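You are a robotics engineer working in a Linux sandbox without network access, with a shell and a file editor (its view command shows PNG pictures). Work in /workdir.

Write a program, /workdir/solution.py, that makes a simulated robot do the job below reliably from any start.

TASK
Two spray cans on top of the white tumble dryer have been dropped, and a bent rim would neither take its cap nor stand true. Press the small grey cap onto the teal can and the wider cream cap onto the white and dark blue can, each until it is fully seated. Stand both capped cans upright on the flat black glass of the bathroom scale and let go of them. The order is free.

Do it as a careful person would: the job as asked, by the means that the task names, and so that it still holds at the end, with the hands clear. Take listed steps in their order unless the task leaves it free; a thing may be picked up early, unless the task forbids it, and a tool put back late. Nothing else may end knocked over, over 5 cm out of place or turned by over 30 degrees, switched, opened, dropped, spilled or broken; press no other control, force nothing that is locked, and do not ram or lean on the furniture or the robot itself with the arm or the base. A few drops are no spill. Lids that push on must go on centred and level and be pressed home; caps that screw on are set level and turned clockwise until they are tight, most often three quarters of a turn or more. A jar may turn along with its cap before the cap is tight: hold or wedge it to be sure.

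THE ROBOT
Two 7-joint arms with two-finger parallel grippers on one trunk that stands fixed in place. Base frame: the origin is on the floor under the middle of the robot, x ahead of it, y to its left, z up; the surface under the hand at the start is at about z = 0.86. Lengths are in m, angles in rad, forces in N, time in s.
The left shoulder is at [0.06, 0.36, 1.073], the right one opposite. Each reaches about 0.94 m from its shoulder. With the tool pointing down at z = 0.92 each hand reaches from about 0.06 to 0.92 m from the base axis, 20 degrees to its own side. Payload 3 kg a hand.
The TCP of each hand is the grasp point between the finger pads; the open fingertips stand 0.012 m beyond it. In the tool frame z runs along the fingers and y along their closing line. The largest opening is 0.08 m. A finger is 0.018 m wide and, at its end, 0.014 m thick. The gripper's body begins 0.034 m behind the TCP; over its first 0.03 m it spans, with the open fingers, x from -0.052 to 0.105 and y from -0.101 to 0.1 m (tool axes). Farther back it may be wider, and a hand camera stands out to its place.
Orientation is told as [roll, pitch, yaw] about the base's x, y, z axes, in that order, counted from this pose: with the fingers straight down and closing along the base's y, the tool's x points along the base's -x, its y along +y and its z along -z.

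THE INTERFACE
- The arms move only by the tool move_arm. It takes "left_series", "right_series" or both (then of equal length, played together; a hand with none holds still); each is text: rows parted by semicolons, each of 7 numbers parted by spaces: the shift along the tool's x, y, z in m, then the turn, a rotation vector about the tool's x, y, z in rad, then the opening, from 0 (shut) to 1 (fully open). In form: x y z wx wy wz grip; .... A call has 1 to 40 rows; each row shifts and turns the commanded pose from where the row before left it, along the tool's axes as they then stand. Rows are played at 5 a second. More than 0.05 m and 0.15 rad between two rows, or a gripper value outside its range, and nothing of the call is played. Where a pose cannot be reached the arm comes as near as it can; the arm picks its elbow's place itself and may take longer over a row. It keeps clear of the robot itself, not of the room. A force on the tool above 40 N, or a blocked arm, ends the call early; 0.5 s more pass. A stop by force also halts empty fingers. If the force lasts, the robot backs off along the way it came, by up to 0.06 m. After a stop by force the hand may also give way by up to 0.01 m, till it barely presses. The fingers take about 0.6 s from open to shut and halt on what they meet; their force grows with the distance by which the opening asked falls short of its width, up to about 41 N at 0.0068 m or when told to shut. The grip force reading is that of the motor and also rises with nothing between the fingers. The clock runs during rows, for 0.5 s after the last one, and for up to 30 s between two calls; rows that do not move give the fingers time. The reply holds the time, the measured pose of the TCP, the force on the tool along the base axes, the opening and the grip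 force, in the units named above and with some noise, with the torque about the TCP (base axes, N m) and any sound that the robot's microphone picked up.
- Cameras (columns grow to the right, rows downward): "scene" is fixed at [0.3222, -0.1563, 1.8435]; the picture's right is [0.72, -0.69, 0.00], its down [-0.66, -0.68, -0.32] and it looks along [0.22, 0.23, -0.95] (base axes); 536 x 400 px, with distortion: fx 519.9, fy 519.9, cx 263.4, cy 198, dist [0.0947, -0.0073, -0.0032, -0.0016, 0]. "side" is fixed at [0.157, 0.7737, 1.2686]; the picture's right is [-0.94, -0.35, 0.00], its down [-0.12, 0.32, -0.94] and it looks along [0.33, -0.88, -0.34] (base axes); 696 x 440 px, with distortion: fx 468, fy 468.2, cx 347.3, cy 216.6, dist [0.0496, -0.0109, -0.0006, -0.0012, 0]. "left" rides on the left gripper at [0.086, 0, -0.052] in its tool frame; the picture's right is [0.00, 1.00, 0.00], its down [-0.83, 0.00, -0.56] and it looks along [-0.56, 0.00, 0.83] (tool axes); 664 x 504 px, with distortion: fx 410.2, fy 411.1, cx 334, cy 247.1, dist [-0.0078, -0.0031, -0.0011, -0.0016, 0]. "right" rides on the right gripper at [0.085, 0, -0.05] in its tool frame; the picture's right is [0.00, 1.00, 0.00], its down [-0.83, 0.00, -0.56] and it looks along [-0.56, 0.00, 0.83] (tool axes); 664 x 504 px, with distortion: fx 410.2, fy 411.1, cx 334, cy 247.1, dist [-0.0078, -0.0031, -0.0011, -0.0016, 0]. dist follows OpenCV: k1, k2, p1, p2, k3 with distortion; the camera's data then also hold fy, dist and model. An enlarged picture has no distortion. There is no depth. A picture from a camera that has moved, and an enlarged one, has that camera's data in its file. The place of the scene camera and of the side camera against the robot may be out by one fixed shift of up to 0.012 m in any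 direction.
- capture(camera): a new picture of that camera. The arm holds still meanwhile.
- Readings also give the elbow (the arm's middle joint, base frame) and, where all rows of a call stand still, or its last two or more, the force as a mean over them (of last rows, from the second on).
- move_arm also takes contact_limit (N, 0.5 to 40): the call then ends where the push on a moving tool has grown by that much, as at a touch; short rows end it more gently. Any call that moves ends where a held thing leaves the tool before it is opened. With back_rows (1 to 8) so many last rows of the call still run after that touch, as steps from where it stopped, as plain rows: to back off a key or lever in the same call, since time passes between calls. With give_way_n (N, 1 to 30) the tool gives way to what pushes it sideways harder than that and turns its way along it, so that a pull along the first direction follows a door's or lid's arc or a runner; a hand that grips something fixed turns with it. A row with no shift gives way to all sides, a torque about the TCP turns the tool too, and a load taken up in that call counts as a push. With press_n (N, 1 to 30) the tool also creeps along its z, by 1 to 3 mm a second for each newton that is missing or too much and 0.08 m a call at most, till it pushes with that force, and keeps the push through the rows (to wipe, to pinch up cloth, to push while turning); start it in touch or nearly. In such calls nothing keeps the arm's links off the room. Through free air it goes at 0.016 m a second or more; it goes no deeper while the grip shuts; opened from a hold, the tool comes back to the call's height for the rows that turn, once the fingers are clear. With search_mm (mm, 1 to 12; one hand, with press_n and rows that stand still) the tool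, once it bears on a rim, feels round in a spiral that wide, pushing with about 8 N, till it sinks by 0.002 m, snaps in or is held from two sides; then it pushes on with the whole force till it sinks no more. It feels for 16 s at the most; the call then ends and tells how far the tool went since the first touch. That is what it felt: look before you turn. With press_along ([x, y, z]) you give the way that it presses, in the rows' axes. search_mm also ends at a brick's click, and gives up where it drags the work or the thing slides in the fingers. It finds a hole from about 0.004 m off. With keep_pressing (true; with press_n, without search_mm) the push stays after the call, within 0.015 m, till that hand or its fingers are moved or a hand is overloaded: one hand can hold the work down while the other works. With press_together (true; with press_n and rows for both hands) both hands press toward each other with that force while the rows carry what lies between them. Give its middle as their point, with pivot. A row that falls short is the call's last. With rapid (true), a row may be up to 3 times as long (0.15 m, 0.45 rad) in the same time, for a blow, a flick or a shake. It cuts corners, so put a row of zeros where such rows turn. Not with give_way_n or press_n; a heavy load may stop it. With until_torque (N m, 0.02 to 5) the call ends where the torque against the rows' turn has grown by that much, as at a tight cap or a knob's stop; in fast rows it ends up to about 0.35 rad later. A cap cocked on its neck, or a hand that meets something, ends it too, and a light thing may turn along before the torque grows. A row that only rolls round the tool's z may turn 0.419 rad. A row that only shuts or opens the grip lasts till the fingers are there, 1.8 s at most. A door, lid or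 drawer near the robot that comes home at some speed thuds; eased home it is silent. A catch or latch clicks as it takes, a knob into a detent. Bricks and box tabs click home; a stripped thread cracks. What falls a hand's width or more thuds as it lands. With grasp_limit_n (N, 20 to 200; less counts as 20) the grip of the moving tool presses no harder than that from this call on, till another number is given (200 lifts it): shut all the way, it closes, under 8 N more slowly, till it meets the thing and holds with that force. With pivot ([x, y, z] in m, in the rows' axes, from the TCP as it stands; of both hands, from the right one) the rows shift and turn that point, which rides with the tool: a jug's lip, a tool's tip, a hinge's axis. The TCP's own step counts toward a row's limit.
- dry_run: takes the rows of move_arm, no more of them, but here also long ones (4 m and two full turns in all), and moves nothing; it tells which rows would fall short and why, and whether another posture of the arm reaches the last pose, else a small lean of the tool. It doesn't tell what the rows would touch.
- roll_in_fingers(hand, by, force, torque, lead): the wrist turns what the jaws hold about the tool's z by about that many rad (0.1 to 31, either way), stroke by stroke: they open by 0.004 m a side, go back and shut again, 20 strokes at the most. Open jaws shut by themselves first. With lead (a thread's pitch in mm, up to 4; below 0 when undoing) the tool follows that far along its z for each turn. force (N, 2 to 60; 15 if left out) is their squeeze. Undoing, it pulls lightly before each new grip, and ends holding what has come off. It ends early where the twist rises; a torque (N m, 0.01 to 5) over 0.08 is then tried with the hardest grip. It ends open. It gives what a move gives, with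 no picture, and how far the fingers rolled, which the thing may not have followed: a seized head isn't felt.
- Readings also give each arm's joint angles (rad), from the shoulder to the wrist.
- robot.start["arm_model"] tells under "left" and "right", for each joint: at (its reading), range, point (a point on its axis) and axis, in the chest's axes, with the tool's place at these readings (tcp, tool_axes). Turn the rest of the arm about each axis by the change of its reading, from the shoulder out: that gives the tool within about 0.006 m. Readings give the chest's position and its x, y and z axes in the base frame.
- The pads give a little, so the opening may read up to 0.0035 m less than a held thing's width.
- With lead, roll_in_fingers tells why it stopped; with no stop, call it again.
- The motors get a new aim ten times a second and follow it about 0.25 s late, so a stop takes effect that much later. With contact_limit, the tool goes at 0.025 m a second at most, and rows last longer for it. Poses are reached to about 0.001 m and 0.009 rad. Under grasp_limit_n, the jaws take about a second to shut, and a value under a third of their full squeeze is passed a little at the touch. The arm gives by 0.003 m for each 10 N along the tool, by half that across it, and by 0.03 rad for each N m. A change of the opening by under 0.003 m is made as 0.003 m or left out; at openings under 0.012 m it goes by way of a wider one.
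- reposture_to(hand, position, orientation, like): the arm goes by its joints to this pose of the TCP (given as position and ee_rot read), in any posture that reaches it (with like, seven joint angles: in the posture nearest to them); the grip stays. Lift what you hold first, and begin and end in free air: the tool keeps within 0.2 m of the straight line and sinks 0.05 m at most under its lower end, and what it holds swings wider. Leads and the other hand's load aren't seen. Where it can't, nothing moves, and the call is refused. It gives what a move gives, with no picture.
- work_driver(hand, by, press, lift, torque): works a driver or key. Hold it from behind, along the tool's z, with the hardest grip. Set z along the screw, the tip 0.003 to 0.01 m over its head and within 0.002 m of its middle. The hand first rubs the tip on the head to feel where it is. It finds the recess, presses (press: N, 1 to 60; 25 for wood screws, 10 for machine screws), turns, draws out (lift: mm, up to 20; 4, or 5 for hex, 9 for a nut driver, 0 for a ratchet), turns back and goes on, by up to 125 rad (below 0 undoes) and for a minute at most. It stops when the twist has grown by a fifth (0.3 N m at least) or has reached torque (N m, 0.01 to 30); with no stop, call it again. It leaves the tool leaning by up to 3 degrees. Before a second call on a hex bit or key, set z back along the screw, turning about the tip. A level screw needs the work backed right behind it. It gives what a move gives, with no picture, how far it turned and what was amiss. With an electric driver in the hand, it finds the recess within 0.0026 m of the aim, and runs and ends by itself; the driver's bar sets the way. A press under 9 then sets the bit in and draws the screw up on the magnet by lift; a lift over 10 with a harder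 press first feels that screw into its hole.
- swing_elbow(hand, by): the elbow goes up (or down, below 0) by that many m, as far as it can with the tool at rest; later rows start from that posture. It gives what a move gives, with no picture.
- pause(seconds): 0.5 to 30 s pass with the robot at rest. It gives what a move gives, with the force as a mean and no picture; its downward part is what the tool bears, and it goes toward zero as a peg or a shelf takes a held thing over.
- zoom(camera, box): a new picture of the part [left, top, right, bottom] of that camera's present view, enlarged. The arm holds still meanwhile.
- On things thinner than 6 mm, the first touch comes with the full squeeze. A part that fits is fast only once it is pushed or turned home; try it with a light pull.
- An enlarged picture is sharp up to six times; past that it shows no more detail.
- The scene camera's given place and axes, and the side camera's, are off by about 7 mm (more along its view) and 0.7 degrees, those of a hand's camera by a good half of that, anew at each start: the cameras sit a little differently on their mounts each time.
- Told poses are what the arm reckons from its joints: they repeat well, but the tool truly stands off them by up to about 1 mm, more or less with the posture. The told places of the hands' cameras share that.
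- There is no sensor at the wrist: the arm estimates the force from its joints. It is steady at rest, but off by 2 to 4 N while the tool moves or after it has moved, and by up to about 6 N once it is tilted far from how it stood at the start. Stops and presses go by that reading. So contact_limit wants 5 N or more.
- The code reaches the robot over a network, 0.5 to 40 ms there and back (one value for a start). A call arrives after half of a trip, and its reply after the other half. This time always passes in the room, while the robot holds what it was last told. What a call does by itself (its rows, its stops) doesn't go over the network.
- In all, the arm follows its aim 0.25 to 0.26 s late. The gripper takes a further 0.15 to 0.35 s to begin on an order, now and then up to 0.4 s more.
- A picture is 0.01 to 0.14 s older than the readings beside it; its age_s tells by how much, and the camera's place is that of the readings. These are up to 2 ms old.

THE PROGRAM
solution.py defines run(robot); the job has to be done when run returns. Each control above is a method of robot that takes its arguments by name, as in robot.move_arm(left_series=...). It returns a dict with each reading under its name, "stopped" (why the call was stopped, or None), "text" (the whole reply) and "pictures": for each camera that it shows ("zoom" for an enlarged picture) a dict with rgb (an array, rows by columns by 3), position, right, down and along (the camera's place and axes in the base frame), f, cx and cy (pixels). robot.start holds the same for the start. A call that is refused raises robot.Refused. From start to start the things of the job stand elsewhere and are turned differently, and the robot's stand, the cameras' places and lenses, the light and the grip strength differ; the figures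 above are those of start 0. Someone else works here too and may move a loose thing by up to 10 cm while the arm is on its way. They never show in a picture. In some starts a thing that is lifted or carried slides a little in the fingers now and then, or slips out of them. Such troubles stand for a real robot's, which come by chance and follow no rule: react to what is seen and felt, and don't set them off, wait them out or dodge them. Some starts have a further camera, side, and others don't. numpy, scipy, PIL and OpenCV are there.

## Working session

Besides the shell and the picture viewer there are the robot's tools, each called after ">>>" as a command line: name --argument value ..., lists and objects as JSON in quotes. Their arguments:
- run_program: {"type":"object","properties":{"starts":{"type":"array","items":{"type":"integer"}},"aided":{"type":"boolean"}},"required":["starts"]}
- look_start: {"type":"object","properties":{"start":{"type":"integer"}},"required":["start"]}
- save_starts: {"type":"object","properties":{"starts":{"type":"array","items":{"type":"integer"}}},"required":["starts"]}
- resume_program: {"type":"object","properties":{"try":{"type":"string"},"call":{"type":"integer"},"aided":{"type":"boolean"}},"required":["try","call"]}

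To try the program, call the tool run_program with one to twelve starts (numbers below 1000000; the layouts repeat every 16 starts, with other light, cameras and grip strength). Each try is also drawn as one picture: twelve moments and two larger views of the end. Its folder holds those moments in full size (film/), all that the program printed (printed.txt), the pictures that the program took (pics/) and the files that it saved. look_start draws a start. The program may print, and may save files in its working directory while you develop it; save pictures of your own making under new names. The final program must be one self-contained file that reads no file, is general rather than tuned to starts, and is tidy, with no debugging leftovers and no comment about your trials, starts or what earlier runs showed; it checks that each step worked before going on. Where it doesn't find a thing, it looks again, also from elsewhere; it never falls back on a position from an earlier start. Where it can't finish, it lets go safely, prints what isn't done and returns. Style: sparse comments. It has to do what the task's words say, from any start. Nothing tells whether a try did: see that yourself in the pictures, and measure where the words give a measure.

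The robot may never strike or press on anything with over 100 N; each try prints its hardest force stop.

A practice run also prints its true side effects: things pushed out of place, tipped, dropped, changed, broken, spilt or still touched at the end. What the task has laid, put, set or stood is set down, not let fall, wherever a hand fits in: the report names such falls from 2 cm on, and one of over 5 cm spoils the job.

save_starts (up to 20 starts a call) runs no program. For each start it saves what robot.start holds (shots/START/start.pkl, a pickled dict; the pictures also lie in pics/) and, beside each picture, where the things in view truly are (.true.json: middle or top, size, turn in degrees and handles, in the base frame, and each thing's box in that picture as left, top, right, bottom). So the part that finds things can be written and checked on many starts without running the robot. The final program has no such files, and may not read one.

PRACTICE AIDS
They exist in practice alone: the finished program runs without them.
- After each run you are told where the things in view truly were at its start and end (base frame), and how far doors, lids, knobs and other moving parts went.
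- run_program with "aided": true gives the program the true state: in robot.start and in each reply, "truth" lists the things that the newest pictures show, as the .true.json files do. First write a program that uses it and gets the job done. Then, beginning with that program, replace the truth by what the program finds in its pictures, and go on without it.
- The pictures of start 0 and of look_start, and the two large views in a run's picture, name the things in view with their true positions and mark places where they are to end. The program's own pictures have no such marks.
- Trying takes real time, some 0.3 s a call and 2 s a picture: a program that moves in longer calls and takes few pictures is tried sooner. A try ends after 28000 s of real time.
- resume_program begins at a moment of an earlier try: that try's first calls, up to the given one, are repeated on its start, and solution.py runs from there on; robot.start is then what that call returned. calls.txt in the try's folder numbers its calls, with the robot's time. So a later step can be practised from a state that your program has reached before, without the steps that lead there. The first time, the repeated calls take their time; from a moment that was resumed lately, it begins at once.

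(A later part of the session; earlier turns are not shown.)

```bash
cd /workdir && cat src/body.py src/job.py src/eyes_truth.py src/dev.py build.py
```

```text
from plan import *


class Trouble(Exception):
    """A step did not work out; the job goes on from what is then seen."""


class Body:
    """Moves the arms along paths and keeps track of the poses that they were told."""

    def __init__(self, robot):
        self.robot, self.reading = robot, robot.start
        self.pose = {hand: start_pose(robot.start, hand) for hand in HANDS}
        self.told = {hand: self.measured(hand) for hand in HANDS}
        self.opening = {hand: self.gap(hand) for hand in HANDS}
        self.heard = ""

    def measured(self, hand):
        angles = self.reading[hand + "_ee_rot"]
        return np.array(self.reading[hand + "_position"]), Rot.from_euler("xyz", angles).as_matrix() @ DOWN_TOOL

    def joints(self, hand):
        return np.array(self.reading[hand + "_joint angles"])

    def gap(self, hand):
        return self.reading[hand + "_finger_gap"]

    def note(self, reply):
        self.reading = reply
        self.heard += "".join(line for line in reply["text"].splitlines() if line.startswith("heard"))

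    def adopt(self, hand, near):
        """Takes the measured pose for the told one."""
        position, axes = self.told[hand] = self.measured(hand)
        yaw = np.arctan2(-axes[0, 1], axes[1, 1])
        yaw += 2 * np.pi * np.round((near[3] - yaw) / (2 * np.pi))
        self.pose[hand] = np.r_[position, yaw, np.arctan2(axes[:, 2] @ heading(yaw), -axes[2, 2])]

    def play(self, hand, poses, **options):
        """Plays one row for each pose; gives why it was stopped, or None."""
        for first in range(0, len(poses), 40):
            part, rows = poses[first:first + 40], []
            position, axes = self.told[hand]
            for pose in part:
                goal = tool_axes(pose)
                rows.append([*(pose[:3] - position) @ axes, *Rot.from_matrix(axes.T @ goal).as_rotvec(),
                             min(1, self.opening[hand] / 0.08)])
                position, axes = pose[:3], goal
            series = "; ".join(" ".join(f"{v:.6f}" for v in row) for row in rows)
            self.note(self.robot.move_arm(**{hand + "_series": series}, **options))
            self.pose[hand], self.told[hand] = part[-1].copy(), (position.copy(), axes)
            there = self.measured(hand)[0]
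            if self.reading["stopped"] or np.linalg.norm(there - position) > 0.02:
                self.adopt(hand, part[np.argmin(np.linalg.norm(part[:, :3] - there, axis=1))])
                return self.reading["stopped"] or "fell short"
        return None

    def glide(self, hand, corners, pace, **options):
        """Goes through the corners at that many m a row, starting and ending softly."""
        fine = resample([self.pose[hand], *corners], 400)
        step = np.abs(np.diff(fine, axis=0))
        effort = np.r_[0, np.cumsum(np.maximum(np.linalg.norm(step[:, :3], axis=1) / pace,
                                               (step[:, 3] + step[:, 4]) / 0.11) + 1e-9)]
        count = int(np.ceil(effort[-1])) + (2 if effort[-1] > 0.5 else 0)
        weights = np.minimum(np.minimum(np.arange(1, count + 1), np.arange(count, 0, -1)), 3)
        weights = np.r_[weights, 3][:count] / 3
        marks = np.cumsum(weights) / weights.sum() * effort[-1]
        return self.play(hand, np.stack([np.interp(marks, effort, fine[:, k]) for k in range(5)], 1), **options)

    def move(self, hand, corners, pace=0.03, trust=0.3):
        """A move through free air. What the arm then stands off corrects the told pose by the given share."""
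        stopped = self.glide(hand, corners, pace)
        if stopped:
            raise Trouble(stopped)
        (position, axes), (there, turned) = self.told[hand], self.measured(hand)
        share = 1 if np.linalg.norm(there - position) > 0.002 else trust
        twist = Rot.from_matrix(turned @ axes.T).as_rotvec()
        self.told[hand] = position + share * (there - position), turn(share * twist) @ axes

    def feel(self, hand, goal, pace=0.002, limit=6):
        """Goes straight toward the goal; tells whether it touched something on the way."""
        stopped = self.glide(hand, [goal], pace, contact_limit=limit)
        if stopped and "force" not in stopped:
            raise Trouble(stopped)
        return bool(stopped)

    def press(self, hand, force):
        pose = self.pose[hand]
        down = -tool_axes(pose)[2]
        stopped = self.play(hand, np.tile(pose, (5, 1)), press_n=force, press_along=down.tolist())
        self.adopt(hand, pose)
        if stopped and "left the tool" in stopped:
            raise Trouble(stopped)

    def fingers(self, hand, opening):
        self.opening[hand] = opening
        self.note(self.robot.move_arm(**{hand + "_series": f"0 0 0 0 0 0 {opening / 0.08:.4f}"}, grasp_limit_n=45))
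from body import *
from eyes import *

CAMERA = np.array([0.086, 0, -0.052])
CAMERA_SLANT = 0.594


def viewpoint(pose, target, below, most):
    """The pose, moved along its heading till the hand's camera has the target that far below its middle."""
    ahead, offset = heading(pose[3]), target - pose[:3] - tool_axes(pose) @ CAMERA
    shift = offset @ ahead + offset[2] * np.tan(np.clip(CAMERA_SLANT + pose[4] + below, -1.1, 1.1))
    return shifted(pose, np.clip(shift, -most, most) * ahead)


def pose_for(hold, goal, near):
    """The pose close to the given one that brings the held thing to the goal."""
    ahead = heading(near[3])
    lean = np.arctan2(-hold.axis[0], -hold.axis[2]) - np.arctan2(goal.axis @ ahead, goal.axis[2])
    pose = np.r_[0, 0, 0, near[3], (lean + np.pi) % (2 * np.pi) - np.pi]
    return shifted(pose, goal.foot - tool_axes(pose) @ hold.foot)


class Job:
    def __init__(self, robot):
        self.robot, self.world = robot, World()
        self.planner, self.body = Planner(robot.start), Body(robot)
        self.eyes = Eyes(robot, self.body, self.planner.arms, self.world)
        self.hand = self.hold = None

    def travel(self, goals, **body):
        """Goes to the first of the goals that has a clear path."""
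        hand = self.hand
        for goal in goals:
            way = self.planner.travel(self.world, hand, self.body.joints(hand), self.body.pose[hand], goal, **body)
            if way:
                return self.body.move(hand, way[0][1:], 0.025 if self.hold else 0.035)
        raise Trouble("no clear path")

    def clear(self, corners, **body):
        path = [self.body.pose[self.hand], *corners]
        return self.planner.route(self.world, self.hand, self.body.joints(self.hand), [path], count=12, **body)

    def park(self):
        if self.hand:
            self.travel([self.planner.park[self.hand]])
            self.hand = None

    def begin(self):
        for hand in HANDS:
            pose, park = self.body.pose[hand], self.planner.park[hand]
            self.body.opening[hand] = 0.08
            self.body.move(hand, [np.r_[min(pose[0], 0.42), pose[1], max(pose[2], 1.22), pose[3:]], park], 0.04)
        self.eyes.survey()

    def take(self, step):
        world, body, hand, name = self.world, self.body, step.hand, step.name
        hold, opening = hold_of(world, name, step.grip), opening_for(name)
        body.opening[hand] = 0.08
        hover = shifted(step.pick, 0.06 * UP)
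        high = shifted(step.pick, max(0, world.dryer.top[2] + 0.235 - step.pick[2]) * UP)
        if high[2] > hover[2] + 0.05 and body.pose[hand][2] > hover[2] + 0.05:
            self.travel([high, shifted(high, -0.04 * UP), hover], opening=opening)
            if self.eyes.changed(hand):
                raise Trouble("something was moved")
        self.travel([viewpoint(hover, step.pick[:3], 0.1, 0.03), hover], opening=opening)
        if self.eyes.changed(hand, name):
            raise Trouble("something was moved")
        place = world.places[name]
        pick = step.pick.copy()
        if place.lying:
            pick[3] += (np.arctan2(place.axis[1], place.axis[0]) - pick[3] + np.pi / 2) % np.pi - np.pi / 2
        pick = pose_for(hold, place, pick)
        way = [shifted(pick, 0.05 * UP), pick]
        if not self.clear(way, opening=opening, skip=(name,)):
            raise Trouble(f"no room to take the {name}")
        body.opening[hand] = opening
        body.move(hand, [way[0], shifted(pick, 0.036 * UP)], 0.015)
        if body.feel(hand, pick, 0.005, 8):
            raise Trouble(f"touched something on the way down to the {name}")
        body.fingers(hand, 0)
        if not -0.009 < body.gap(hand) - 2 * radius_of(CAP_OF[name] if name in world.capped else name) < 0.003:
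            raise Trouble(f"the fingers missed the {name}")
        position, axes = body.measured(hand)
        foot = (place.foot - position) @ axes
        middle = foot - (foot @ hold.axis) * hold.axis
        self.hold = Hold(name, foot - (0, middle[1], 0), hold.axis)
        del world.places[name]
        return place

    def bring(self, step, ends):
        """Carries the held thing to the first of the poses that has a clear path."""
        body, hand = self.body, self.hand
        for end in ends:
            way = self.planner.carry(self.world, hand, body.joints(hand), self.hold, body.pose[hand], end)
            if way:
                return body.move(hand, way[0][1:], 0.014 if step.name in CAP_OF else 0.025)
        raise Trouble(f"no clear path with the {step.name}")

    def let_go(self):
        body, hand = self.body, self.hand
        body.fingers(hand, opening_for(self.hold.name))
        self.hold = None
        body.move(hand, [shifted(body.pose[hand], 0.055 * UP)], 0.015, trust=1)

    def set_down(self):
        world, body, hand, hold = self.world, self.body, self.hand, self.hold
        place = held_place(hold, *body.measured(hand))
        lowest = min(place.foot[2], place.at(world.height(hold.name))[2]) - place.lying * radius_of(hold.name)
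        drop = lowest - world.floor(place.foot)
        if drop > 0.02:
            body.feel(hand, shifted(body.pose[hand], (0.01 - drop) * UP), 0.005)
        if not body.feel(hand, shifted(body.pose[hand], -(min(drop, 0.012) + 0.012) * UP), 0.0015, 5):
            raise Trouble(f"the {hold.name} did not come to rest")
        world.places[hold.name] = held_place(hold, *body.measured(hand))
        self.let_go()

    def shift(self, step):
        body, hand = self.body, self.hand
        body.move(hand, [shifted(body.pose[hand], CARRY_GAP * UP)], 0.005)
        self.bring(step, [shifted(pose_for(self.hold, step.goal, step.put), CARRY_GAP * UP)])
        self.set_down()
        self.eyes.changed(hand, step.name)

    def cap(self, step):
        world, body, hand, can = self.world, self.body, self.hand, CAN_OF[step.name]
        hover = hover_for(world, step)
        self.bring(step, [viewpoint(hover, world.places[can].at(SEAT[can]), -0.1, most) for most in (0.1, 0.05, 0)])
        if self.eyes.changed(hand, can):
            raise Trouble("something was moved")
        self.hold = self.eyes.held(hand, self.hold)
        seat = pose_for(self.hold, Place(world.places[can].at(SEAT[can])), step.put)
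        above = shifted(seat, (height_of(can) - SEAT[can] + 0.012) * UP)
        if not self.clear([above, seat], hold=self.hold, skip=(can,)):
            raise Trouble(f"no room over the {can}")
        body.move(hand, [above], 0.015)
        body.move(hand, [shifted(seat, 0.014 * UP)], 0.008, trust=0.6)
        body.heard = ""
        for angle, reach in [(0, 0)] + [(a, r) for r in (0.0018, 0.0035) for a in np.arange(6) * np.pi / 3 + 150 * r]:
            aim = shifted(seat, reach * heading(seat[3] + angle))
            if reach:
                body.move(hand, [np.r_[body.pose[hand][:2], seat[2] + 0.013, seat[3:]], shifted(aim, 0.013 * UP)], 0.005)
            body.feel(hand, shifted(aim, -0.006 * UP))
            if body.measured(hand)[0][2] - seat[2] < 0.004:
                break
        else:
            raise Trouble(f"the {step.name} does not go on")
        for force in (14, 22, 30):
            body.press(hand, force)
            if "snap" in body.heard:
                break
        else:
            raise Trouble(f"the {step.name} did not snap home")
        world.capped.add(can)
        self.let_go()
        self.eyes.changed(hand, can)

    def recover(self):
        body, hand = self.body, self.hand
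        if self.hold and body.gap(hand) < radius_of(self.hold.name) * 0.6:
            self.hold = None
        raise SystemExit

    def work(self):
        self.begin()
        for _ in range(24):
            if all(self.world.finished(can) for can in CAP_OF):
                break
            joints = {hand: self.body.joints(hand) for hand in HANDS}
            step = self.planner.next_step(self.world, joints, self.body.pose)
            if step is None:
                break
            if step.hand != self.hand:
                self.park()
            self.hand = step.hand
            try:
                self.take(step)
                self.cap(step) if seats(self.world, step) else self.shift(step)
            except Trouble as trouble:
                print("trouble:", trouble)
                if self.hold:
                    self.eyes.survey()
                    return
                self.park()
                self.eyes.survey()
        self.park()
        self.eyes.survey()


def run(robot):
    Job(robot).work()
NAMES={'air freshener bottle':'teal can','air freshener can':'blue can','air freshener cap':'grey cap','lid':'cream cap'}
class Eyes:
    def __init__(s,robot,body,arms,world):
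        s.r,s.body,s.world=robot,body,world
        tr={t['name']:t for t in robot.start['truth']}
        if 'ironing press lid' in tr: d=np.array(tr['ironing press lid']['centre'][:2])-(0.672,-0.6)
        else: d=np.array(tr['air freshener cap']['centre'][:2])-(0.42,-0.12)
        world.dryer=Slab([0.59+d[0],0.11+d[1],0.85],0); s.first=True
    def shoot(s,cams):
        for c in cams:
            if c in s.r.start['pictures']: s.r.capture(camera=c)
    def update(s):
        tr=s.r.truth; w=s.world; moved=False
        sc=tr['bathroom scale pan']; yaw=np.radians(sc['yaw']-90); new=Slab(np.array(sc['top'])+0.018*heading(yaw),yaw)
        if w.scale is not None and np.linalg.norm(new.top-w.scale.top)>0.01: moved=True; print('scale moved',new.top-w.scale.top)
        w.scale=new
        for k,n in NAMES.items():
            if k in tr and (s.first or n in w.places):
                t=tr[k]; p=Place([*t['centre'][:2],w.floor(np.array(t['centre']))])
                if n in w.places and np.linalg.norm(p.foot-w.places[n].foot)>0.01: moved=True; print(n,'moved',(p.foot-w.places[n].foot).round(3),'at',s.body.reading['time_s'])
                w.places[n]=p
        s.first=False
        return moved
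    def survey(s):
        s.r.tag='survey'; s.shoot(['scene','right','left','side']); s.update()
    def changed(s,hand,name=None):
        s.r.tag='close '+name if name else 'high'; s.shoot([hand,'scene']); return s.update()
    def held(s,hand,hold):
        t=s.r.truth[{v:k for k,v in NAMES.items()}[hold.name]]
        p,R=s.body.measured(hand); e=np.array(t['centre'])-held_place(hold,p,R).at(height_of(hold.name)/2)
        if np.abs(e).max()>0.0015 or t['tilt']>1: print('held off',hold.name,e.round(4),t['tilt'])
        return hold
import pickle as _pk, cv2 as _cv, traceback as _tb, time as _time
class _Spy:
    def __init__(s,robot):
        s.r=robot; s.start=robot.start; s.Refused=robot.Refused; s.last=robot.start; s.log=[]; s.tag=''; s.truth={}; s.f=open('trace.txt','w'); s.n=0; s.job=None
        s.merge(robot.start)
    def merge(s,rep):
        for t in rep.get('truth') or []: s.truth[t['name']]=t
    def __getattr__(s,name):
        fn=getattr(s.r,name)
        def call(**kw):
            rep=fn(**kw); s.n+=1; s.merge(rep)
            if 'left_position' in rep:
                s.last=rep; h='left' if 'left_series' in kw or kw.get('hand')=='left' else 'right'
                extra=[x[:90] for x in rep['text'].split('\n') if not x.startswith(('left_','right_','chest','time_s','stops so')) and 'joints allow' not in x]
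                where='/'.join(f.name for f in _tb.extract_stack()[-6:-1] if f.name not in('play','glide','work','run','_run'))
                print(s.n,where,h[0],rep['time_s'],rep[h+'_position'],np.round(rep[h+'_ee_rot'],2).tolist(),'F',rep[h+'_force'],'g',rep[h+'_finger_gap'],rep[h+'_grasp_force'],'q',np.round(rep[h+'_joint angles'],1).tolist(),extra or '',file=s.f,flush=True)
            for c,p in rep.get('pictures',{}).items():
                j=s.job; p=dict(p); p['png']=_cv.imencode('.png',p.pop('rgb'))[1]
                s.log.append(dict(n=s.n,cam=kw.get('camera'),kind=c,tag=s.tag,pic=p,reading={k:v for k,v in s.last.items() if k.startswith(('left_','right_','time'))},truth={k:dict(v) for k,v in s.truth.items()},now=[t['name'] for t in rep.get('truth') or []],
                    hand=j.hand,hold=tuple(j.hold) if j.hold else None,capped=set(j.world.capped),places={k:(v.foot,v.axis) for k,v in j.world.places.items()},
                    dryer=j.world.dryer and (j.world.dryer.top,j.world.dryer.yaw),scale=j.world.scale and (j.world.scale.top,j.world.scale.yaw)))
            return rep
        return call
def run(robot):
    spy=_Spy(robot); t=_time.process_time()
    try:
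        job=spy.job=Job(spy)
        nxt=job.planner.next_step
        def told(*a):
            st=nxt(*a)
            print('STEP',st and (st.name,st.hand,round(np.degrees(st.grip)),st.pick.round(3).tolist(),st.put.round(3).tolist(),round(st.cost,1)),file=spy.f,flush=True)
            return st
        job.planner.next_step=told
        if '_harness' in globals(): _harness(job,spy)
        job.work()
    finally:
        start={k:v for k,v in robot.start.items() if k!='pictures'}
        _pk.dump(dict(start=start,log=spy.log),open('log.pkl','wb'))
        print('cpu %.0f s'%(_time.process_time()-t),file=spy.f,flush=True)
import sys,re
mode=sys.argv[1]
mods=['kin','world','plan','body']+(['eyes_truth'] if mode=='truth' else ['sight','eyes'])+['job']+([] if mode=='final' else ['dev'])+sys.argv[2:]
local=('kin','world','plan','body','eyes','sight','job')
imports=[];parts=[]
for m in mods:
    out=[]
    for l in open(f'src/{m}.py').read().split('\n'):
        if re.match(r'(from|import) ',l):
            if l.split()[1] not in local and l not in imports: imports.append(l)
        else: out.append(l)
    parts.append('\n'.join(out).strip('\n'))
std=sorted(l for l in imports if l.split()[1] in('copy','collections','itertools'))
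rest=sorted((l for l in imports if l not in std),key=lambda l:(l.startswith('from'),l))
head=open('src/head.txt').read() if mode=='final' else ''
open('solution.py','w').write(head+'\n'.join(sorted(std,key=lambda l:l.startswith('from')))+'\n\n'+'\n'.join(rest)+'\n\n'+'\n\n\n'.join(parts)+'\n')
```

```bash
cd /workdir && cut -c1-200 runs/006_start12/trace.txt | head -80; ls runs/006_start3; python3 -c "
import pickle
for s in (3,12):
    L=pickle.load(open(f'runs/006_start{s}/log.pkl','rb'))
    print([t['name'] for t in L['start']['truth']])
    for e in L['log']: print(e['n'],e['cam'],e['tag'],[n for n in e['now'] if 'fresh' in n or 'lid'==n])
"
```

```text
1 begin/move r 3.5 [0.3298, -0.4002, 1.2995] [0.0, 0.0, 0.85] F [-1.5, 0.8, 0.9] g 0.08 0.1 q [0.3, -0.9, -0.2, 2.2, -0.2, 1.8, -0.8] 
2 begin/move l 7.4 [0.3307, 0.5592, 1.3003] [0.0, -0.0, -0.85] F [0.1, 1.4, -1.1] g 0.08 0.1 q [0.3, -0.8, -0.5, 2.1, -0.4, 1.8, -1.0] 
STEP ('cream cap', 'right', 0, [0.73, -0.054, 0.881, 0.708, 0.0], [0.5, -0.049, 1.045, 0.635, 0.0], np.float64(2.9))
7 take/travel/move r 14.7 [0.7298, -0.0541, 1.0856] [0.0, 0.0, 0.71] F [-2.4, -0.2, 0.8] g 0.08 0.1 q [0.4, 0.6, 0.0, 1.1, -0.0, 1.4, -0.3] 
10 take/travel/move r 16.8 [0.7253, -0.0589, 0.9412] [0.0, 0.0, 0.7] F [-0.6, -0.6, 1.5] g 0.08 0.1 q [0.4, 0.7, 0.0, 1.4, -0.0, 1.1, -0.3] 
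13 take/move r 18.3 [0.7305, -0.0539, 0.917] [0.0, 0.0, 0.7] F [-2.3, -0.8, 1.0] g 0.08 0.1 q [0.4, 0.8, 0.0, 1.3, -0.0, 1.0, -0.3] 
14 take/feel r 20.8 [0.7301, -0.0543, 0.8813] [0.0, 0.0, 0.7] F [-1.1, -0.8, 2.1] g 0.08 0.0 q [0.4, 0.8, 0.0, 1.4, 0.0, 1.0, -0.3] 
15 <module>/take/fingers r 22.5 [0.7301, -0.0541, 0.8815] [-0.0, 0.0, 0.7] F [0.0, -0.4, 4.4] g 0.053 20.7 q [0.4, 0.8, -0.0, 1.4, -0.0, 1.0, -0.3] 
16 cap/bring/move r 27.1 [0.5117, -0.0403, 1.0935] [-0.0, -0.0, 0.64] F [0.5, -0.6, 0.8] g 0.053 20.8 q [0.5, 0.0, 0.1, 2.0, -0.0, 1.1, -0.0] 
19 cap/move r 28.6 [0.5001, -0.0492, 1.0882] [-0.0, -0.0, 0.63] F [-0.8, 0.5, -0.8] g 0.053 20.1 q [0.5, -0.0, 0.1, 2.1, -0.0, 1.1, -0.0] 
20 cap/move r 30.3 [0.4993, -0.0487, 1.0595] [-0.0, -0.0, 0.63] F [-2.4, -1.1, 1.0] g 0.0568 21.3 q [0.5, -0.0, 0.1, 2.1, -0.0, 1.0, -0.0] 
21 cap/feel r 33.3 [0.4997, -0.0488, 1.0462] [0.0, 0.0, 0.63] F [-1.6, 0.4, 0.2] g 0.0568 21.4 q [0.5, -0.0, 0.1, 2.1, 0.0, 1.0, -0.0] ['stopped in row 12 (right hand): the force on the tool changed b
22 cap/press r 34.9 [0.4997, -0.0487, 1.0459] [0.0, -0.0, 0.63] F [-3.7, 0.3, 14.0] g 0.0567 21.3 q [0.5, -0.0, 0.1, 2.1, 0.0, 1.0, -0.0] 
23 cap/press r 36.4 [0.5002, -0.0486, 1.0447] [-0.0, -0.01, 0.63] F [-4.2, -1.4, 22.6] g 0.0567 21.6 q [0.5, 0.0, 0.1, 2.1, -0.0, 1.0, -0.0] ['heard: snap']
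24 cap/let_go/fingers r 37.9 [0.5002, -0.0487, 1.0446] [-0.0, -0.01, 0.63] F [-1.5, 1.2, -0.3] g 0.0797 0.0 q [0.5, -0.0, 0.1, 2.1, -0.0, 1.0, -0.0] 
25 cap/let_go/move r 39.7 [0.5001, -0.0487, 1.0887] [0.0, 0.0, 0.63] F [-1.2, 1.1, -0.5] g 0.0797 0.1 q [0.5, -0.0, 0.1, 2.1, 0.0, 1.1, -0.0] 
STEP ('blue can', 'right', 0, [0.5, -0.049, 1.045, 0.635, 0.0], [0.665, 0.096, 1.069, 0.666, 0.0], np.float64(2.8))
28 take/travel/move r 41.6 [0.4943, -0.0536, 1.1055] [-0.0, -0.0, 0.63] F [-0.1, 0.5, 2.2] g 0.0797 0.0 q [0.5, -0.1, 0.1, 2.1, 0.0, 1.1, -0.0] 
31 take/move r 43.1 [0.5014, -0.0489, 1.0806] [-0.0, -0.0, 0.63] F [-0.5, 1.2, 0.5] g 0.0797 0.2 q [0.5, -0.0, 0.1, 2.1, 0.0, 1.1, -0.0] 
32 take/feel r 45.6 [0.5011, -0.0491, 1.045] [-0.0, 0.0, 0.63] F [-1.0, -0.2, 0.0] g 0.0797 0.1 q [0.5, 0.0, 0.1, 2.1, -0.0, 1.0, -0.0] 
33 <module>/take/fingers r 47.5 [0.501, -0.049, 1.0449] [-0.0, 0.0, 0.63] F [-0.9, -0.1, 0.3] g 0.0567 21.1 q [0.5, 0.0, 0.1, 2.1, -0.0, 1.0, -0.0] 
34 shift/move r 48.8 [0.5009, -0.0494, 1.0545] [-0.0, 0.0, 0.63] F [-0.5, 1.0, -0.3] g 0.0567 20.5 q [0.5, -0.0, 0.1, 2.1, -0.0, 1.0, -0.0] 
35 shift/bring/move r 53.3 [0.6634, 0.096, 1.0771] [0.0, -0.0, 0.67] F [-0.8, -0.6, -2.6] g 0.0567 21.0 q [0.6, 0.8, 0.1, 0.9, -0.1, 1.4, 0.0] 
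36 shift/set_down/feel r 55.8 [0.6643, 0.0963, 1.0689] [-0.0, 0.0, 0.67] F [-3.0, 0.2, -1.5] g 0.0567 21.2 q [0.6, 0.8, 0.1, 0.9, -0.1, 1.4, 0.0] ['stopped in row 10 (right hand): the force on the too
37 shift/set_down/let_go/fingers r 56.9 [0.6643, 0.0963, 1.069] [0.0, 0.0, 0.67] F [-3.1, -0.1, 0.6] g 0.0797 0.1 q [0.6, 0.8, 0.1, 0.9, -0.1, 1.4, 0.0] 
38 set_down/let_go/move r 58.6 [0.6643, 0.0958, 1.1242] [0.0, 0.0, 0.67] F [-1.2, 1.5, 1.0] g 0.0797 0.0 q [0.6, 0.9, 0.1, 0.6, -0.1, 1.7, -0.0] 
STEP ('grey cap', 'left', -25, [0.47, -0.12, 0.875, -1.404, -0.436], [0.392, -0.041, 1.047, -0.899, -0.436], np.float64(2.3))
41 park/travel/move r 63.5 [0.33, -0.4008, 1.2978] [0.0, -0.0, 0.85] F [-2.1, -0.6, -0.1] g 0.0797 0.0 q [0.3, -0.9, -0.2, 2.2, -0.2, 1.8, -0.8] 
42 take/travel/move l 68.9 [0.4704, -0.1203, 1.0844] [0.0, 0.44, -1.4] F [0.2, 0.7, -1.4] g 0.08 0.1 q [0.8, 0.6, 0.2, 1.2, -0.3, 1.8, -0.4] 
45 take/travel/move l 71.0 [0.4735, -0.1372, 0.9349] [0.0, 0.44, -1.4] F [-0.1, 1.4, 0.0] g 0.08 0.0 q [0.8, 0.7, 0.2, 1.4, -0.3, 1.5, -0.4] 
48 take/move l 72.7 [0.4711, -0.1196, 0.9107] [0.0, 0.44, -1.4] F [0.1, 1.4, -0.3] g 0.062 0.0 q [0.8, 0.7, 0.2, 1.5, -0.3, 1.4, -0.3] 
49 take/feel l 75.2 [0.4709, -0.1198, 0.8749] [0.0, 0.44, -1.4] F [0.4, 1.8, 0.2] g 0.062 0.0 q [0.8, 0.7, 0.2, 1.5, -0.3, 1.4, -0.3] 
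50 <module>/take/fingers l 77.1 [0.471, -0.1198, 0.875] [0.0, 0.44, -1.4] F [0.5, 1.9, 0.2] g 0.0348 20.8 q [0.8, 0.7, 0.2, 1.5, -0.3, 1.4, -0.3] 
51 cap/bring/move l 80.8 [0.4215, -0.0773, 1.0927] [0.0, 0.43, -0.9] F [0.6, 0.8, -1.6] g 0.0348 20.6 q [0.7, 0.3, 0.2, 1.5, -0.1, 1.7, 0.0] 
54 cap/move l 82.7 [0.3922, -0.0411, 1.0859] [0.0, 0.43, -0.9] F [0.6, 1.0, -1.4] g 0.0348 20.5 q [0.7, 0.2, 0.2, 1.7, -0.0, 1.6, 0.0] 
55 cap/move l 84.4 [0.3926, -0.0407, 1.0608] [-0.0, 0.44, -0.9] F [0.6, 1.1, 0.0] g 0.038 20.8 q [0.7, 0.2, 0.2, 1.8, -0.0, 1.6, 0.0] 
56 cap/feel l 87.2 [0.3926, -0.0413, 1.0486] [-0.0, 0.44, -0.9] F [1.4, -0.1, 0.8] g 0.038 21.4 q [0.7, 0.2, 0.2, 1.8, -0.0, 1.6, 0.0] ['stopped in row 12 (left hand): the force on the tool changed by
57 cap/press l 88.8 [0.3928, -0.0418, 1.0475] [0.0, 0.44, -0.9] F [-0.2, 1.8, 13.8] g 0.038 20.9 q [0.7, 0.2, 0.2, 1.8, -0.0, 1.6, 0.0] ['heard: snap']
58 cap/let_go/fingers l 90.5 [0.3928, -0.0417, 1.0475] [-0.0, 0.44, -0.9] F [1.4, 0.2, -0.2] g 0.0619 0.1 q [0.7, 0.2, 0.2, 1.8, -0.0, 1.6, 0.0] 
59 cap/let_go/move l 92.2 [0.3926, -0.0412, 1.0968] [-0.0, 0.44, -0.9] F [0.5, 0.0, -1.0] g 0.0619 0.1 q [0.7, 0.2, 0.2, 1.7, -0.0, 1.7, 0.0] 
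STEP ('teal can', 'left', 0, [0.392, -0.041, 1.047, -0.899, 0.0], [0.555, 0.096, 1.071, -0.77, 0.0], np.float64(0.5))
62 take/travel/move l 94.5 [0.3872, -0.0351, 1.1072] [0.0, 0.0, -0.9] F [-0.6, 1.4, 0.2] g 0.08 0.2 q [0.7, -0.1, 0.2, 2.1, 0.0, 1.2, -0.0] 
65 take/move l 96.0 [0.3918, -0.0422, 1.0828] [0.0, 0.0, -0.9] F [-0.9, 2.4, 0.3] g 0.08 0.0 q [0.7, -0.1, 0.2, 2.1, 0.0, 1.1, -0.0] 
66 take/feel l 98.5 [0.3919, -0.0423, 1.0471] [0.0, 0.0, -0.9] F [-0.9, 1.3, -0.2] g 0.08 0.0 q [0.7, -0.1, 0.2, 2.2, 0.0, 1.0, -0.0] 
67 <module>/take/fingers l 99.8 [0.3919, -0.0423, 1.0471] [0.0, 0.0, -0.9] F [-0.8, 1.5, -0.3] g 0.038 21.1 q [0.7, -0.1, 0.2, 2.2, 0.0, 1.0, -0.0] 
68 shift/move l 101.2 [0.3914, -0.0421, 1.0564] [0.0, 0.0, -0.9] F [-1.6, 0.0, -3.0] g 0.038 20.8 q [0.7, -0.1, 0.2, 2.2, 0.0, 1.0, -0.0] 
69 shift/bring/move l 105.4 [0.5552, 0.0968, 1.0804] [-0.0, 0.0, -0.77] F [-2.6, 1.9, -3.2] g 0.038 20.9 q [0.5, 0.0, -0.0, 2.0, 0.0, 1.1, -0.3] 
70 shift/set_down/feel l 108.1 [0.5548, 0.0959, 1.0712] [-0.0, 0.0, -0.77] F [-1.7, 2.0, -2.9] g 0.038 20.8 q [0.5, 0.0, -0.0, 2.0, 0.0, 1.1, -0.3] ['stopped in row 11 (left hand): the force on the to
71 shift/set_down/let_go/fingers l 109.2 [0.5548, 0.0959, 1.0712] [-0.0, 0.0, -0.77] F [-1.6, 1.9, -1.4] g 0.0779 0.1 q [0.5, 0.0, -0.0, 2.0, 0.0, 1.1, -0.3] 
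72 set_down/let_go/move l 110.9 [0.5544, 0.096, 1.1264] [-0.0, 0.0, -0.77] F [-0.5, 2.2, -1.0] g 0.0779 0.0 q [0.5, 0.0, -0.0, 1.9, 0.0, 1.2, -0.3] 
75 park/travel/move l 115.3 [0.3269, 0.5586, 1.2985] [0.01, -0.0, -0.85] F [-1.3, -0.3, -0.2] g 0.0779 0.1 q [0.2, -0.8, -0.5, 2.1, -0.3, 1.8, -1.1] 
cpu 7 s
calls.txt
film
film.png
log.pkl
pics
printed.txt
solution.py
trace.txt
['air freshener bottle', 'bathroom scale pan', 'air freshener can', 'air freshener nozzle', 'air freshener cap', 'softener bottle', 'bathroom scale', 'softener bottle', 'ironing press lid', 'hand wash bottle']
3 scene survey ['air freshener bottle', 'air freshener can']
4 right survey ['air freshener bottle', 'air freshener can']
5 left survey ['air freshener bottle', 'air freshener can']
6 side survey ['air freshener bottle', 'air freshener can']
8 right high ['air freshener bottle', 'air freshener can', 'air freshener nozzle', 'air freshener cap']
9 scene high ['air freshener bottle', 'air freshener can', 'air freshener nozzle', 'air freshener cap']
11 right close grey cap ['air freshener bottle', 'air freshener can', 'air freshener cap', 'air freshener nozzle', 'lid']
12 scene close grey cap ['air freshener bottle', 'air freshener can', 'air freshener cap', 'air freshener nozzle', 'lid']
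17 right close teal can ['air freshener bottle', 'air freshener can', 'air freshener cap', 'air freshener nozzle', 'lid']
18 scene close teal can ['air freshener bottle', 'air freshener can', 'air freshener cap', 'air freshener nozzle', 'lid']
26 right close teal can ['air freshener bottle', 'air freshener can', 'air freshener cap', 'air freshener nozzle', 'lid']
27 scene close teal can ['air freshener bottle', 'air freshener can', 'air freshener cap', 'air freshener nozzle', 'lid']
30 left close teal can ['air freshener bottle', 'air freshener can', 'air freshener cap', 'air freshener nozzle', 'lid']
31 scene close teal can ['air freshener bottle', 'air freshener can', 'air freshener cap', 'air freshener nozzle', 'lid']
40 left close teal can ['air freshener bottle', 'air freshener can', 'air freshener cap', 'air freshener nozzle', 'lid']
41 scene close teal can ['air freshener bottle', 'air freshener can', 'air freshener cap', 'air freshener nozzle', 'lid']
43 scene survey ['air freshener bottle', 'air freshener can']
44 right survey ['air freshener bottle', 'air freshener can']
45 left survey ['air freshener bottle', 'air freshener can']
46 side survey ['air freshener bottle', 'air freshener can']
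['air freshener bottle', 'bathroom scale pan', 'air freshener can', 'air freshener nozzle', 'softener bottle', 'softener bottle', 'air freshener cap', 'bathroom scale', 'ironing press lid', 'linen napkin', 'laundry tongs', 'lid']
3 scene survey ['air freshener bottle', 'air freshener can', 'air freshener nozzle']
4 right survey ['air freshener bottle', 'air freshener can', 'air freshener nozzle']
5 left survey ['air freshener bottle', 'air freshener can', 'air freshener nozzle']
6 side survey ['air freshener bottle', 'air freshener can', 'air freshener nozzle']
8 right high ['air freshener bottle', 'air freshener can', 'lid', 'air freshener cap', 'air freshener nozzle']
9 scene high ['air freshener bottle', 'air freshener can', 'lid', 'air freshener cap', 'air freshener nozzle']
11 right close cream cap ['air freshener bottle', 'air freshener can', 'lid', 'air freshener cap', 'air freshener nozzle']
12 scene close cream cap ['air freshener bottle', 'air freshener can', 'lid', 'air freshener cap', 'air freshener nozzle']
17 right close blue can ['air freshener bottle', 'air freshener can', 'lid', 'air freshener nozzle', 'air freshener cap']
18 scene close blue can ['air freshener bottle', 'air freshener can', 'lid', 'air freshener nozzle', 'air freshener cap']
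26 right close blue can ['air freshener bottle', 'air freshener can', 'lid', 'air freshener nozzle', 'air freshener cap']
27 scene close blue can ['air freshener bottle', 'air freshener can', 'lid', 'air freshener nozzle', 'air freshener cap']
29 right close blue can ['air freshener bottle', 'air freshener can', 'lid', 'air freshener nozzle', 'air freshener cap']
30 scene close blue can ['air freshener bottle', 'air freshener can', 'lid', 'air freshener nozzle', 'air freshener cap']
39 right close blue can ['air freshener bottle', 'air freshener can', 'lid', 'air freshener nozzle', 'air freshener cap']
40 scene close blue can ['air freshener bottle', 'air freshener can', 'lid', 'air freshener nozzle', 'air freshener cap']
43 left high ['air freshener bottle', 'air freshener can', 'air freshener nozzle', 'air freshener cap', 'lid']
44 scene high ['air freshener bottle', 'air freshener can', 'air freshener nozzle', 'air freshener cap', 'lid']
46 left close grey cap ['air freshener bottle', 'air freshener can', 'air freshener cap', 'air freshener nozzle', 'lid']
47 scene close grey cap ['air freshener bottle', 'air freshener can', 'air freshener cap', 'air freshener nozzle', 'lid']
52 left close teal can ['air freshener bottle', 'air freshener can', 'air freshener cap', 'air freshener nozzle', 'lid']
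53 scene close teal can ['air freshener bottle', 'air freshener can', 'air freshener cap', 'air freshener nozzle', 'lid']
60 left close teal can ['air freshener bottle', 'air freshener can', 'air freshener cap', 'air freshener nozzle', 'lid']
61 scene close teal can ['air freshener bottle', 'air freshener can', 'air freshener cap', 'air freshener nozzle', 'lid']
63 left close teal can ['air freshener bottle', 'air freshener can', 'air freshener cap', 'air freshener nozzle', 'lid']
64 scene close teal can ['air freshener bottle', 'air freshener can', 'air freshener cap', 'air freshener nozzle', 'lid']
73 left close teal can ['air freshener bottle', 'air freshener can', 'air freshener cap', 'air freshener nozzle', 'lid']
74 scene close teal can ['air freshener bottle', 'air freshener can', 'air freshener cap', 'air freshener nozzle', 'lid']
76 scene survey ['air freshener bottle', 'air freshener can']
77 right survey ['air freshener bottle', 'air freshener can']
78 left survey ['air freshener bottle', 'air freshener can']
79 side survey ['air freshener bottle', 'air freshener can']
```

```bash
cd /workdir && cat lay.py grid.py mont.py; cat shots/3/pics/000_scene.true.json | head -60
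```

```text
import sys,json,glob,pickle; sys.path.insert(0,'src')
from plan import *
NAMES={'air freshener bottle':'teal can','air freshener can':'blue can','air freshener cap':'grey cap','lid':'cream cap'}
DXY={0:(0,0),1:(.1,0),2:(.05,0),3:(.05,0),4:(.1,0),5:(.05,0),6:(.05,0),7:(.05,.05),8:(.05,0),9:(0,0),10:(0,.05),11:(.05,.05),12:(.05,0),13:(.1,0),14:(.05,.05),15:(0,.05)}
def mk(dxy,scale,pos):
    w=World(); w.dryer=Slab([0.59+dxy[0],0.11+dxy[1],0.85],0); w.scale=Slab([*scale,0.874],0)
    for n,p in pos.items(): w.places[n]=Place([*p,0.85])
    return w
def layout(s):
    th={}
    for f in glob.glob(f'shots/{s%16}/pics/*.true.json'):
        for t in json.load(open(f))['things']: th[t['name']]=t
    sc=np.array(th['bathroom scale pan']['top'][:2])+(0.018,0)
    pos={NAMES[n]:t['centre'][:2] for n,t in th.items() if n in NAMES}
    pos.setdefault('cream cap',sc+(0.1,-0.23))
    return mk(DXY[s%16],sc,pos)
def synth(seed):
    r=np.random.default_rng(seed); dxy=np.array([r.choice([0,.05,.1],p=[.3,.5,.2]),r.choice([0,.05],p=[.7,.3])])
    while True:
        sc=np.array([r.uniform(.46,.73),r.choice([.24,r.uniform(.17,.29)])])+dxy
        pos={'grey cap':np.array([.42,-.12])+dxy,'cream cap':sc+(0.1,-0.23),'teal can':np.array([r.uniform(.34,.58),r.uniform(-.14,.14)])+dxy,'blue can':np.array([r.uniform(.45,.81),r.uniform(-.145,.05)])+dxy}
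        if r.random()<0.4:
            n=r.choice(list(pos)); a=r.uniform(0,6.28); pos[n]=pos[n]+r.uniform(.04,.1)*np.array([np.cos(a),np.sin(a)])
        w=mk(dxy,sc,pos); P=np.array([p.foot for p in w.places.values()])
        D=np.linalg.norm(P[:,None]-P,axis=2)+np.eye(4)
        if D.min()>0.075 and w.off_scale(P).min()>0.03 and (np.abs(w.dryer.local(P)[:,:2])<DRYER_HALF-0.03).all() and P[:,0].max()<0.89: return w
def simulate(pl,w):
    out=[]
    for it in range(8):
        if all(w.finished(c) for c in CAP_OF): return True,out
        st=pl.next_step(w,pl.posture,pl.hub)
        if st is None: return False,out
        out.append('%s%s %s %d y%.1f>%.1f c%.1f'%(st.name[:1]+st.name[-3:],'^' if seats(w,st) else '>' if w.off_scale(st.goal.foot)<0 else '~',st.hand[0],round(np.degrees(st.grip)),st.pick[3],st.put[3],st.cost))
        w=w.after_capping(CAN_OF[st.name]) if seats(w,st) else w.after(st.name,st.goal)
    return False,out
if __name__=='__main__':
    import time
    st=pickle.load(open('shots/0/start.pkl','rb'))
    for s in map(int,sys.argv[1:]):
        t=time.time(); pl=Planner(st); ok,out=simulate(pl,layout(s) if s<16 else synth(s))
        print(s,'OK' if ok else 'FAIL','%.0fs'%(time.time()-t),' | '.join(out),flush=True)
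import pickle,cv2,numpy as np
def proj(P,X):
    d=np.atleast_2d(X)-P['position']; z=d@P['along']
    x=d@P['right']/z; y=d@P['down']/z
    if 'dist' in P:
        k1,k2,p1,p2,k3=P['dist']; r=x*x+y*y; g=1+k1*r+k2*r*r
        x,y=x*g+2*p1*x*y+p2*(r+2*x*x), y*g+p1*(r+2*y*y)+2*p2*x*y
    return np.c_[P['cx']+P['f']*x,P['cy']+P.get('fy',P['f'])*y]
def ray(P,u,v):
    K=np.array([[P['f'],0,P['cx']],[0,P.get('fy',P['f']),P['cy']],[0,0,1]])
    x,y=cv2.undistortPoints(np.array([[[u,v]]],float),K,np.array(P.get('dist',np.zeros(5))))[0,0]
    d=P['along']+x*P['right']+y*P['down']; return d/np.linalg.norm(d)
def hit(P,u,v,ax,val):
    d=ray(P,u,v); return P['position']+d*(val-P['position'][ax])/d[ax]
def pics(run):
    return [(c,p,r) for r in pickle.load(open(run+'/log.pkl','rb')) for c,p in r['pictures'].items()]
import sys,cv2,numpy as np
def mont(files,out,cols,w=500):
    ims=[]
    for f in files:
        im=cv2.imread(f)
        if im is None: im=np.zeros((300,400,3),np.uint8)
        h=int(w*0.76)
        s=min(w/im.shape[1],h/im.shape[0])
        im=cv2.resize(im,None,fx=s,fy=s,interpolation=cv2.INTER_AREA)
        c=np.zeros((h,w,3),np.uint8); c[:im.shape[0],:im.shape[1]]=im[:h,:w]
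        cv2.putText(c,f[-34:],(3,14),0,0.45,(0,255,255),1)
        ims.append(c)
    while len(ims)%cols: ims.append(np.zeros_like(ims[0]))
    cv2.imwrite(out,np.vstack([np.hstack(ims[i:i+cols]) for i in range(0,len(ims),cols)]))
if __name__=='__main__':
    mont(sys.argv[4:],sys.argv[1],int(sys.argv[2]),int(sys.argv[3]))
{"time_s": 0.0, "things": [{"name": "air freshener bottle", "centre": [0.524, 0.022, 0.94], "size": [0.054, 0.054, 0.18], "yaw": -79.0, "tilt": 0, "foot_top_z": [0.85, 1.03], "box": [232, 235, 266, 275]}, {"name": "bathroom scale pan", "top": [0.741, 0.24, 0.874], "size": [0.276, 0.22], "yaw": 90.0}, {"name": "air freshener can", "centre": [0.769, -0.12, 0.947], "size": [0.057, 0.057, 0.195], "yaw": 18.0, "tilt": 0, "foot_top_z": [0.85, 1.045], "box": [385, 249, 444, 289]}, {"name": "air freshener nozzle", "centre": [0.524, 0.022, 1.041], "handles": [[0.524, 0.022, 1.048]], "moves": "slides", "axis": [0.0, 0.0, -1.0], "now": -0.0, "shut_open": [0.0, 0.004], "box": [244, 244, 253, 253]}, {"name": "air freshener cap", "centre": [0.47, -0.12, 0.87], "size": [0.038, 0.038, 0.041], "yaw": 90.0, "tilt": 0, "foot_top_z": [0.85, 0.891], "box": [246, 333, 268, 356]}, {"name": "softener bottle", "centre": [0.805, 0.221, 1.526], "size": [0.068, 0.04, 0.212], "yaw": -98.0, "tilt": 0, "foot_top_z": [1.42, 1.632]}, {"name": "bathroom scale", "centre": [0.759, 0.24, 0.862], "size": [0.3, 0.3, 0.024], "yaw": 90.0, "tilt": 0, "foot_top_z": [0.85, 0.874], "box": [216, 18, 413, 205]}, {"name": "softener bottle", "centre": [0.807, 0.13, 1.526], "size": [0.068, 0.04, 0.212], "yaw": -96.0, "tilt": 0, "foot_top_z": [1.42, 1.632], "box": [463, -11, 483, -7]}, {"name": "ironing press lid", "centre": [0.722, -0.6, 1.165], "handles": [[0.66, -0.6, 1.347]], "moves": "turns", "axis":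 [0.0, 1.0, 0.0], "pivot": [0.825, -0.6, 1.01], "now": 61.7, "shut_open": [0.0, 62.0], "box": [492, 376, 539, 406]}, {"name": "hand wash bottle", "centre": [0.808, -0.072, 1.495], "size": [0.07, 0.05, 0.15], "yaw": -82.0, "tilt": 0, "foot_top_z": [1.42, 1.57]}]}
```

```bash
cd /workdir && ls runs/006_start12/pics | head -50 && python3 mont.py m.png 2 700 $(ls runs/006_start12/pics/*.png | sed -n 5,8p)
```

```text
000_left.json
000_left.png
000_right.json
000_right.png
000_scene.json
000_scene.png
000_side.json
000_side.png
004_scene.json
004_scene.png
005_right.json
005_right.png
006_left.json
006_left.png
007_side.json
007_side.png
010_right.json
010_right.png
011_scene.json
011_scene.png
013_right.json
013_right.png
014_scene.json
014_scene.png
020_right.json
020_right.png
021_scene.json
021_scene.png
031_right.json
031_right.png
032_scene.json
032_scene.png
034_right.json
034_right.png
035_scene.json
035_scene.png
047_right.json
047_right.png
048_scene.json
048_scene.png
052_left.json
052_left.png
053_scene.json
053_scene.png
055_left.json
055_left.png
056_scene.json
056_scene.png
062_left.json
062_left.png
```

View /workdir/m.png

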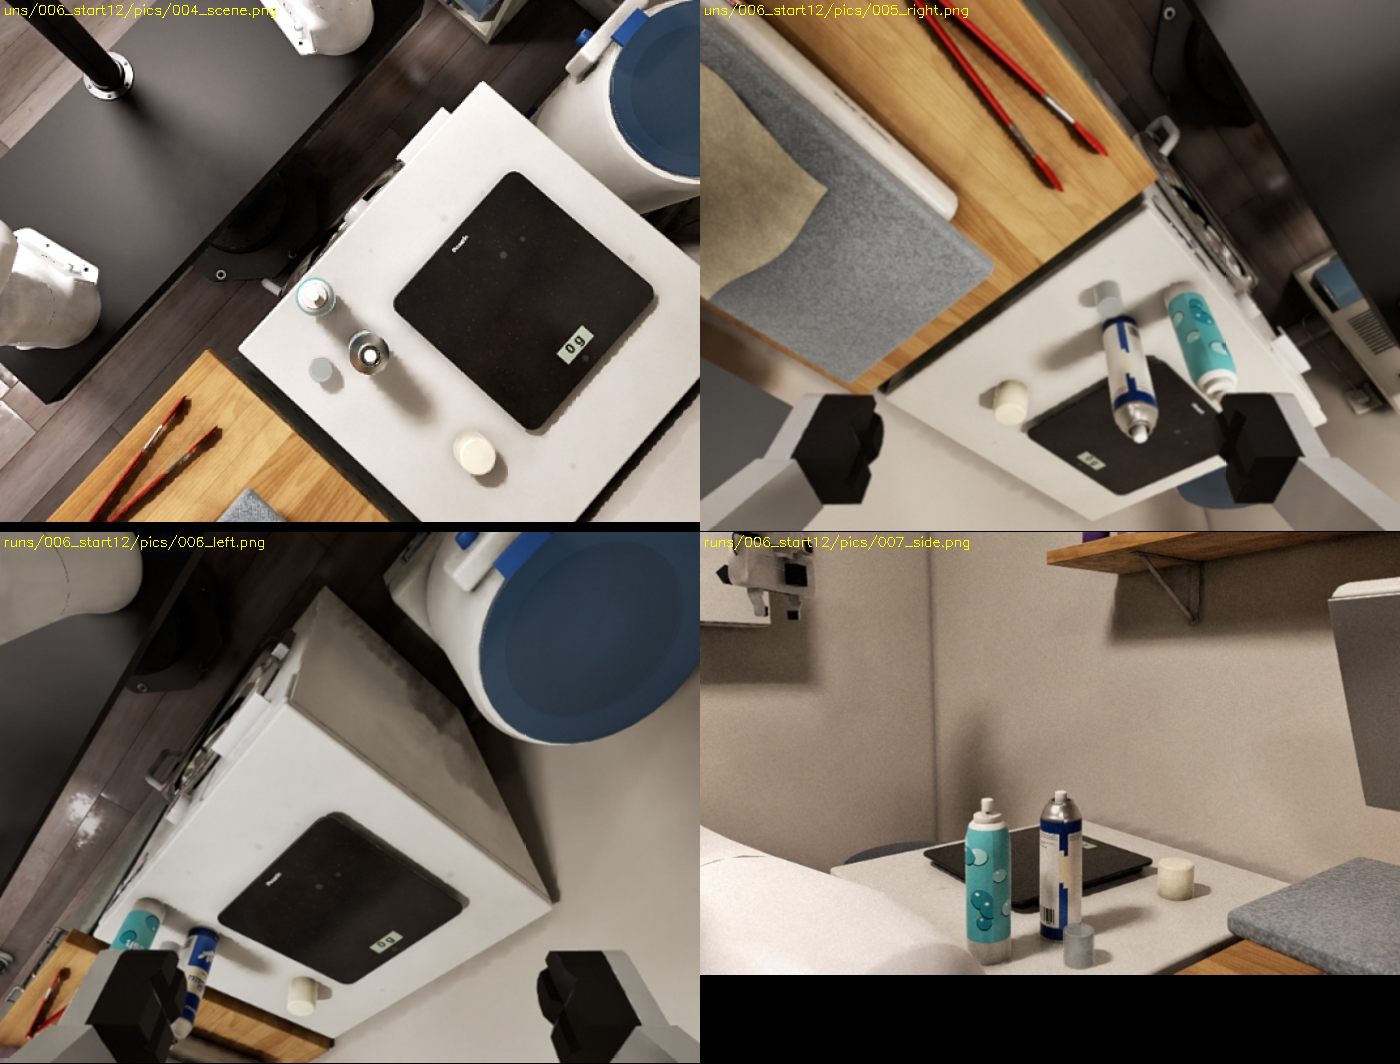

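```bash
cd /workdir && ls runs/006_start12/pics/*t.png | tr '\n' ' ' && P=runs/006_start12/pics && python3 mont.py m.png 3 600 $P/010_right.png $P/013_right.png $P/020_right.png $P/031_right.png $P/034_right.png $P/047_right.png $P/052_left.png $P/055_left.png $P/062_left.png
```

```text
runs/006_start12/pics/000_left.png runs/006_start12/pics/000_right.png runs/006_start12/pics/005_right.png runs/006_start12/pics/006_left.png runs/006_start12/pics/010_right.png runs/006_start12/pics/013_right.png runs/006_start12/pics/020_right.png runs/006_start12/pics/031_right.png runs/006_start12/pics/034_right.png runs/006_start12/pics/047_right.png runs/006_start12/pics/052_left.png runs/006_start12/pics/055_left.png runs/006_start12/pics/062_left.png runs/006_start12/pics/072_left.png runs/006_start12/pics/075_left.png runs/006_start12/pics/087_left.png runs/006_start12/pics/091_right.png runs/006_start12/pics/092_left.png 
```

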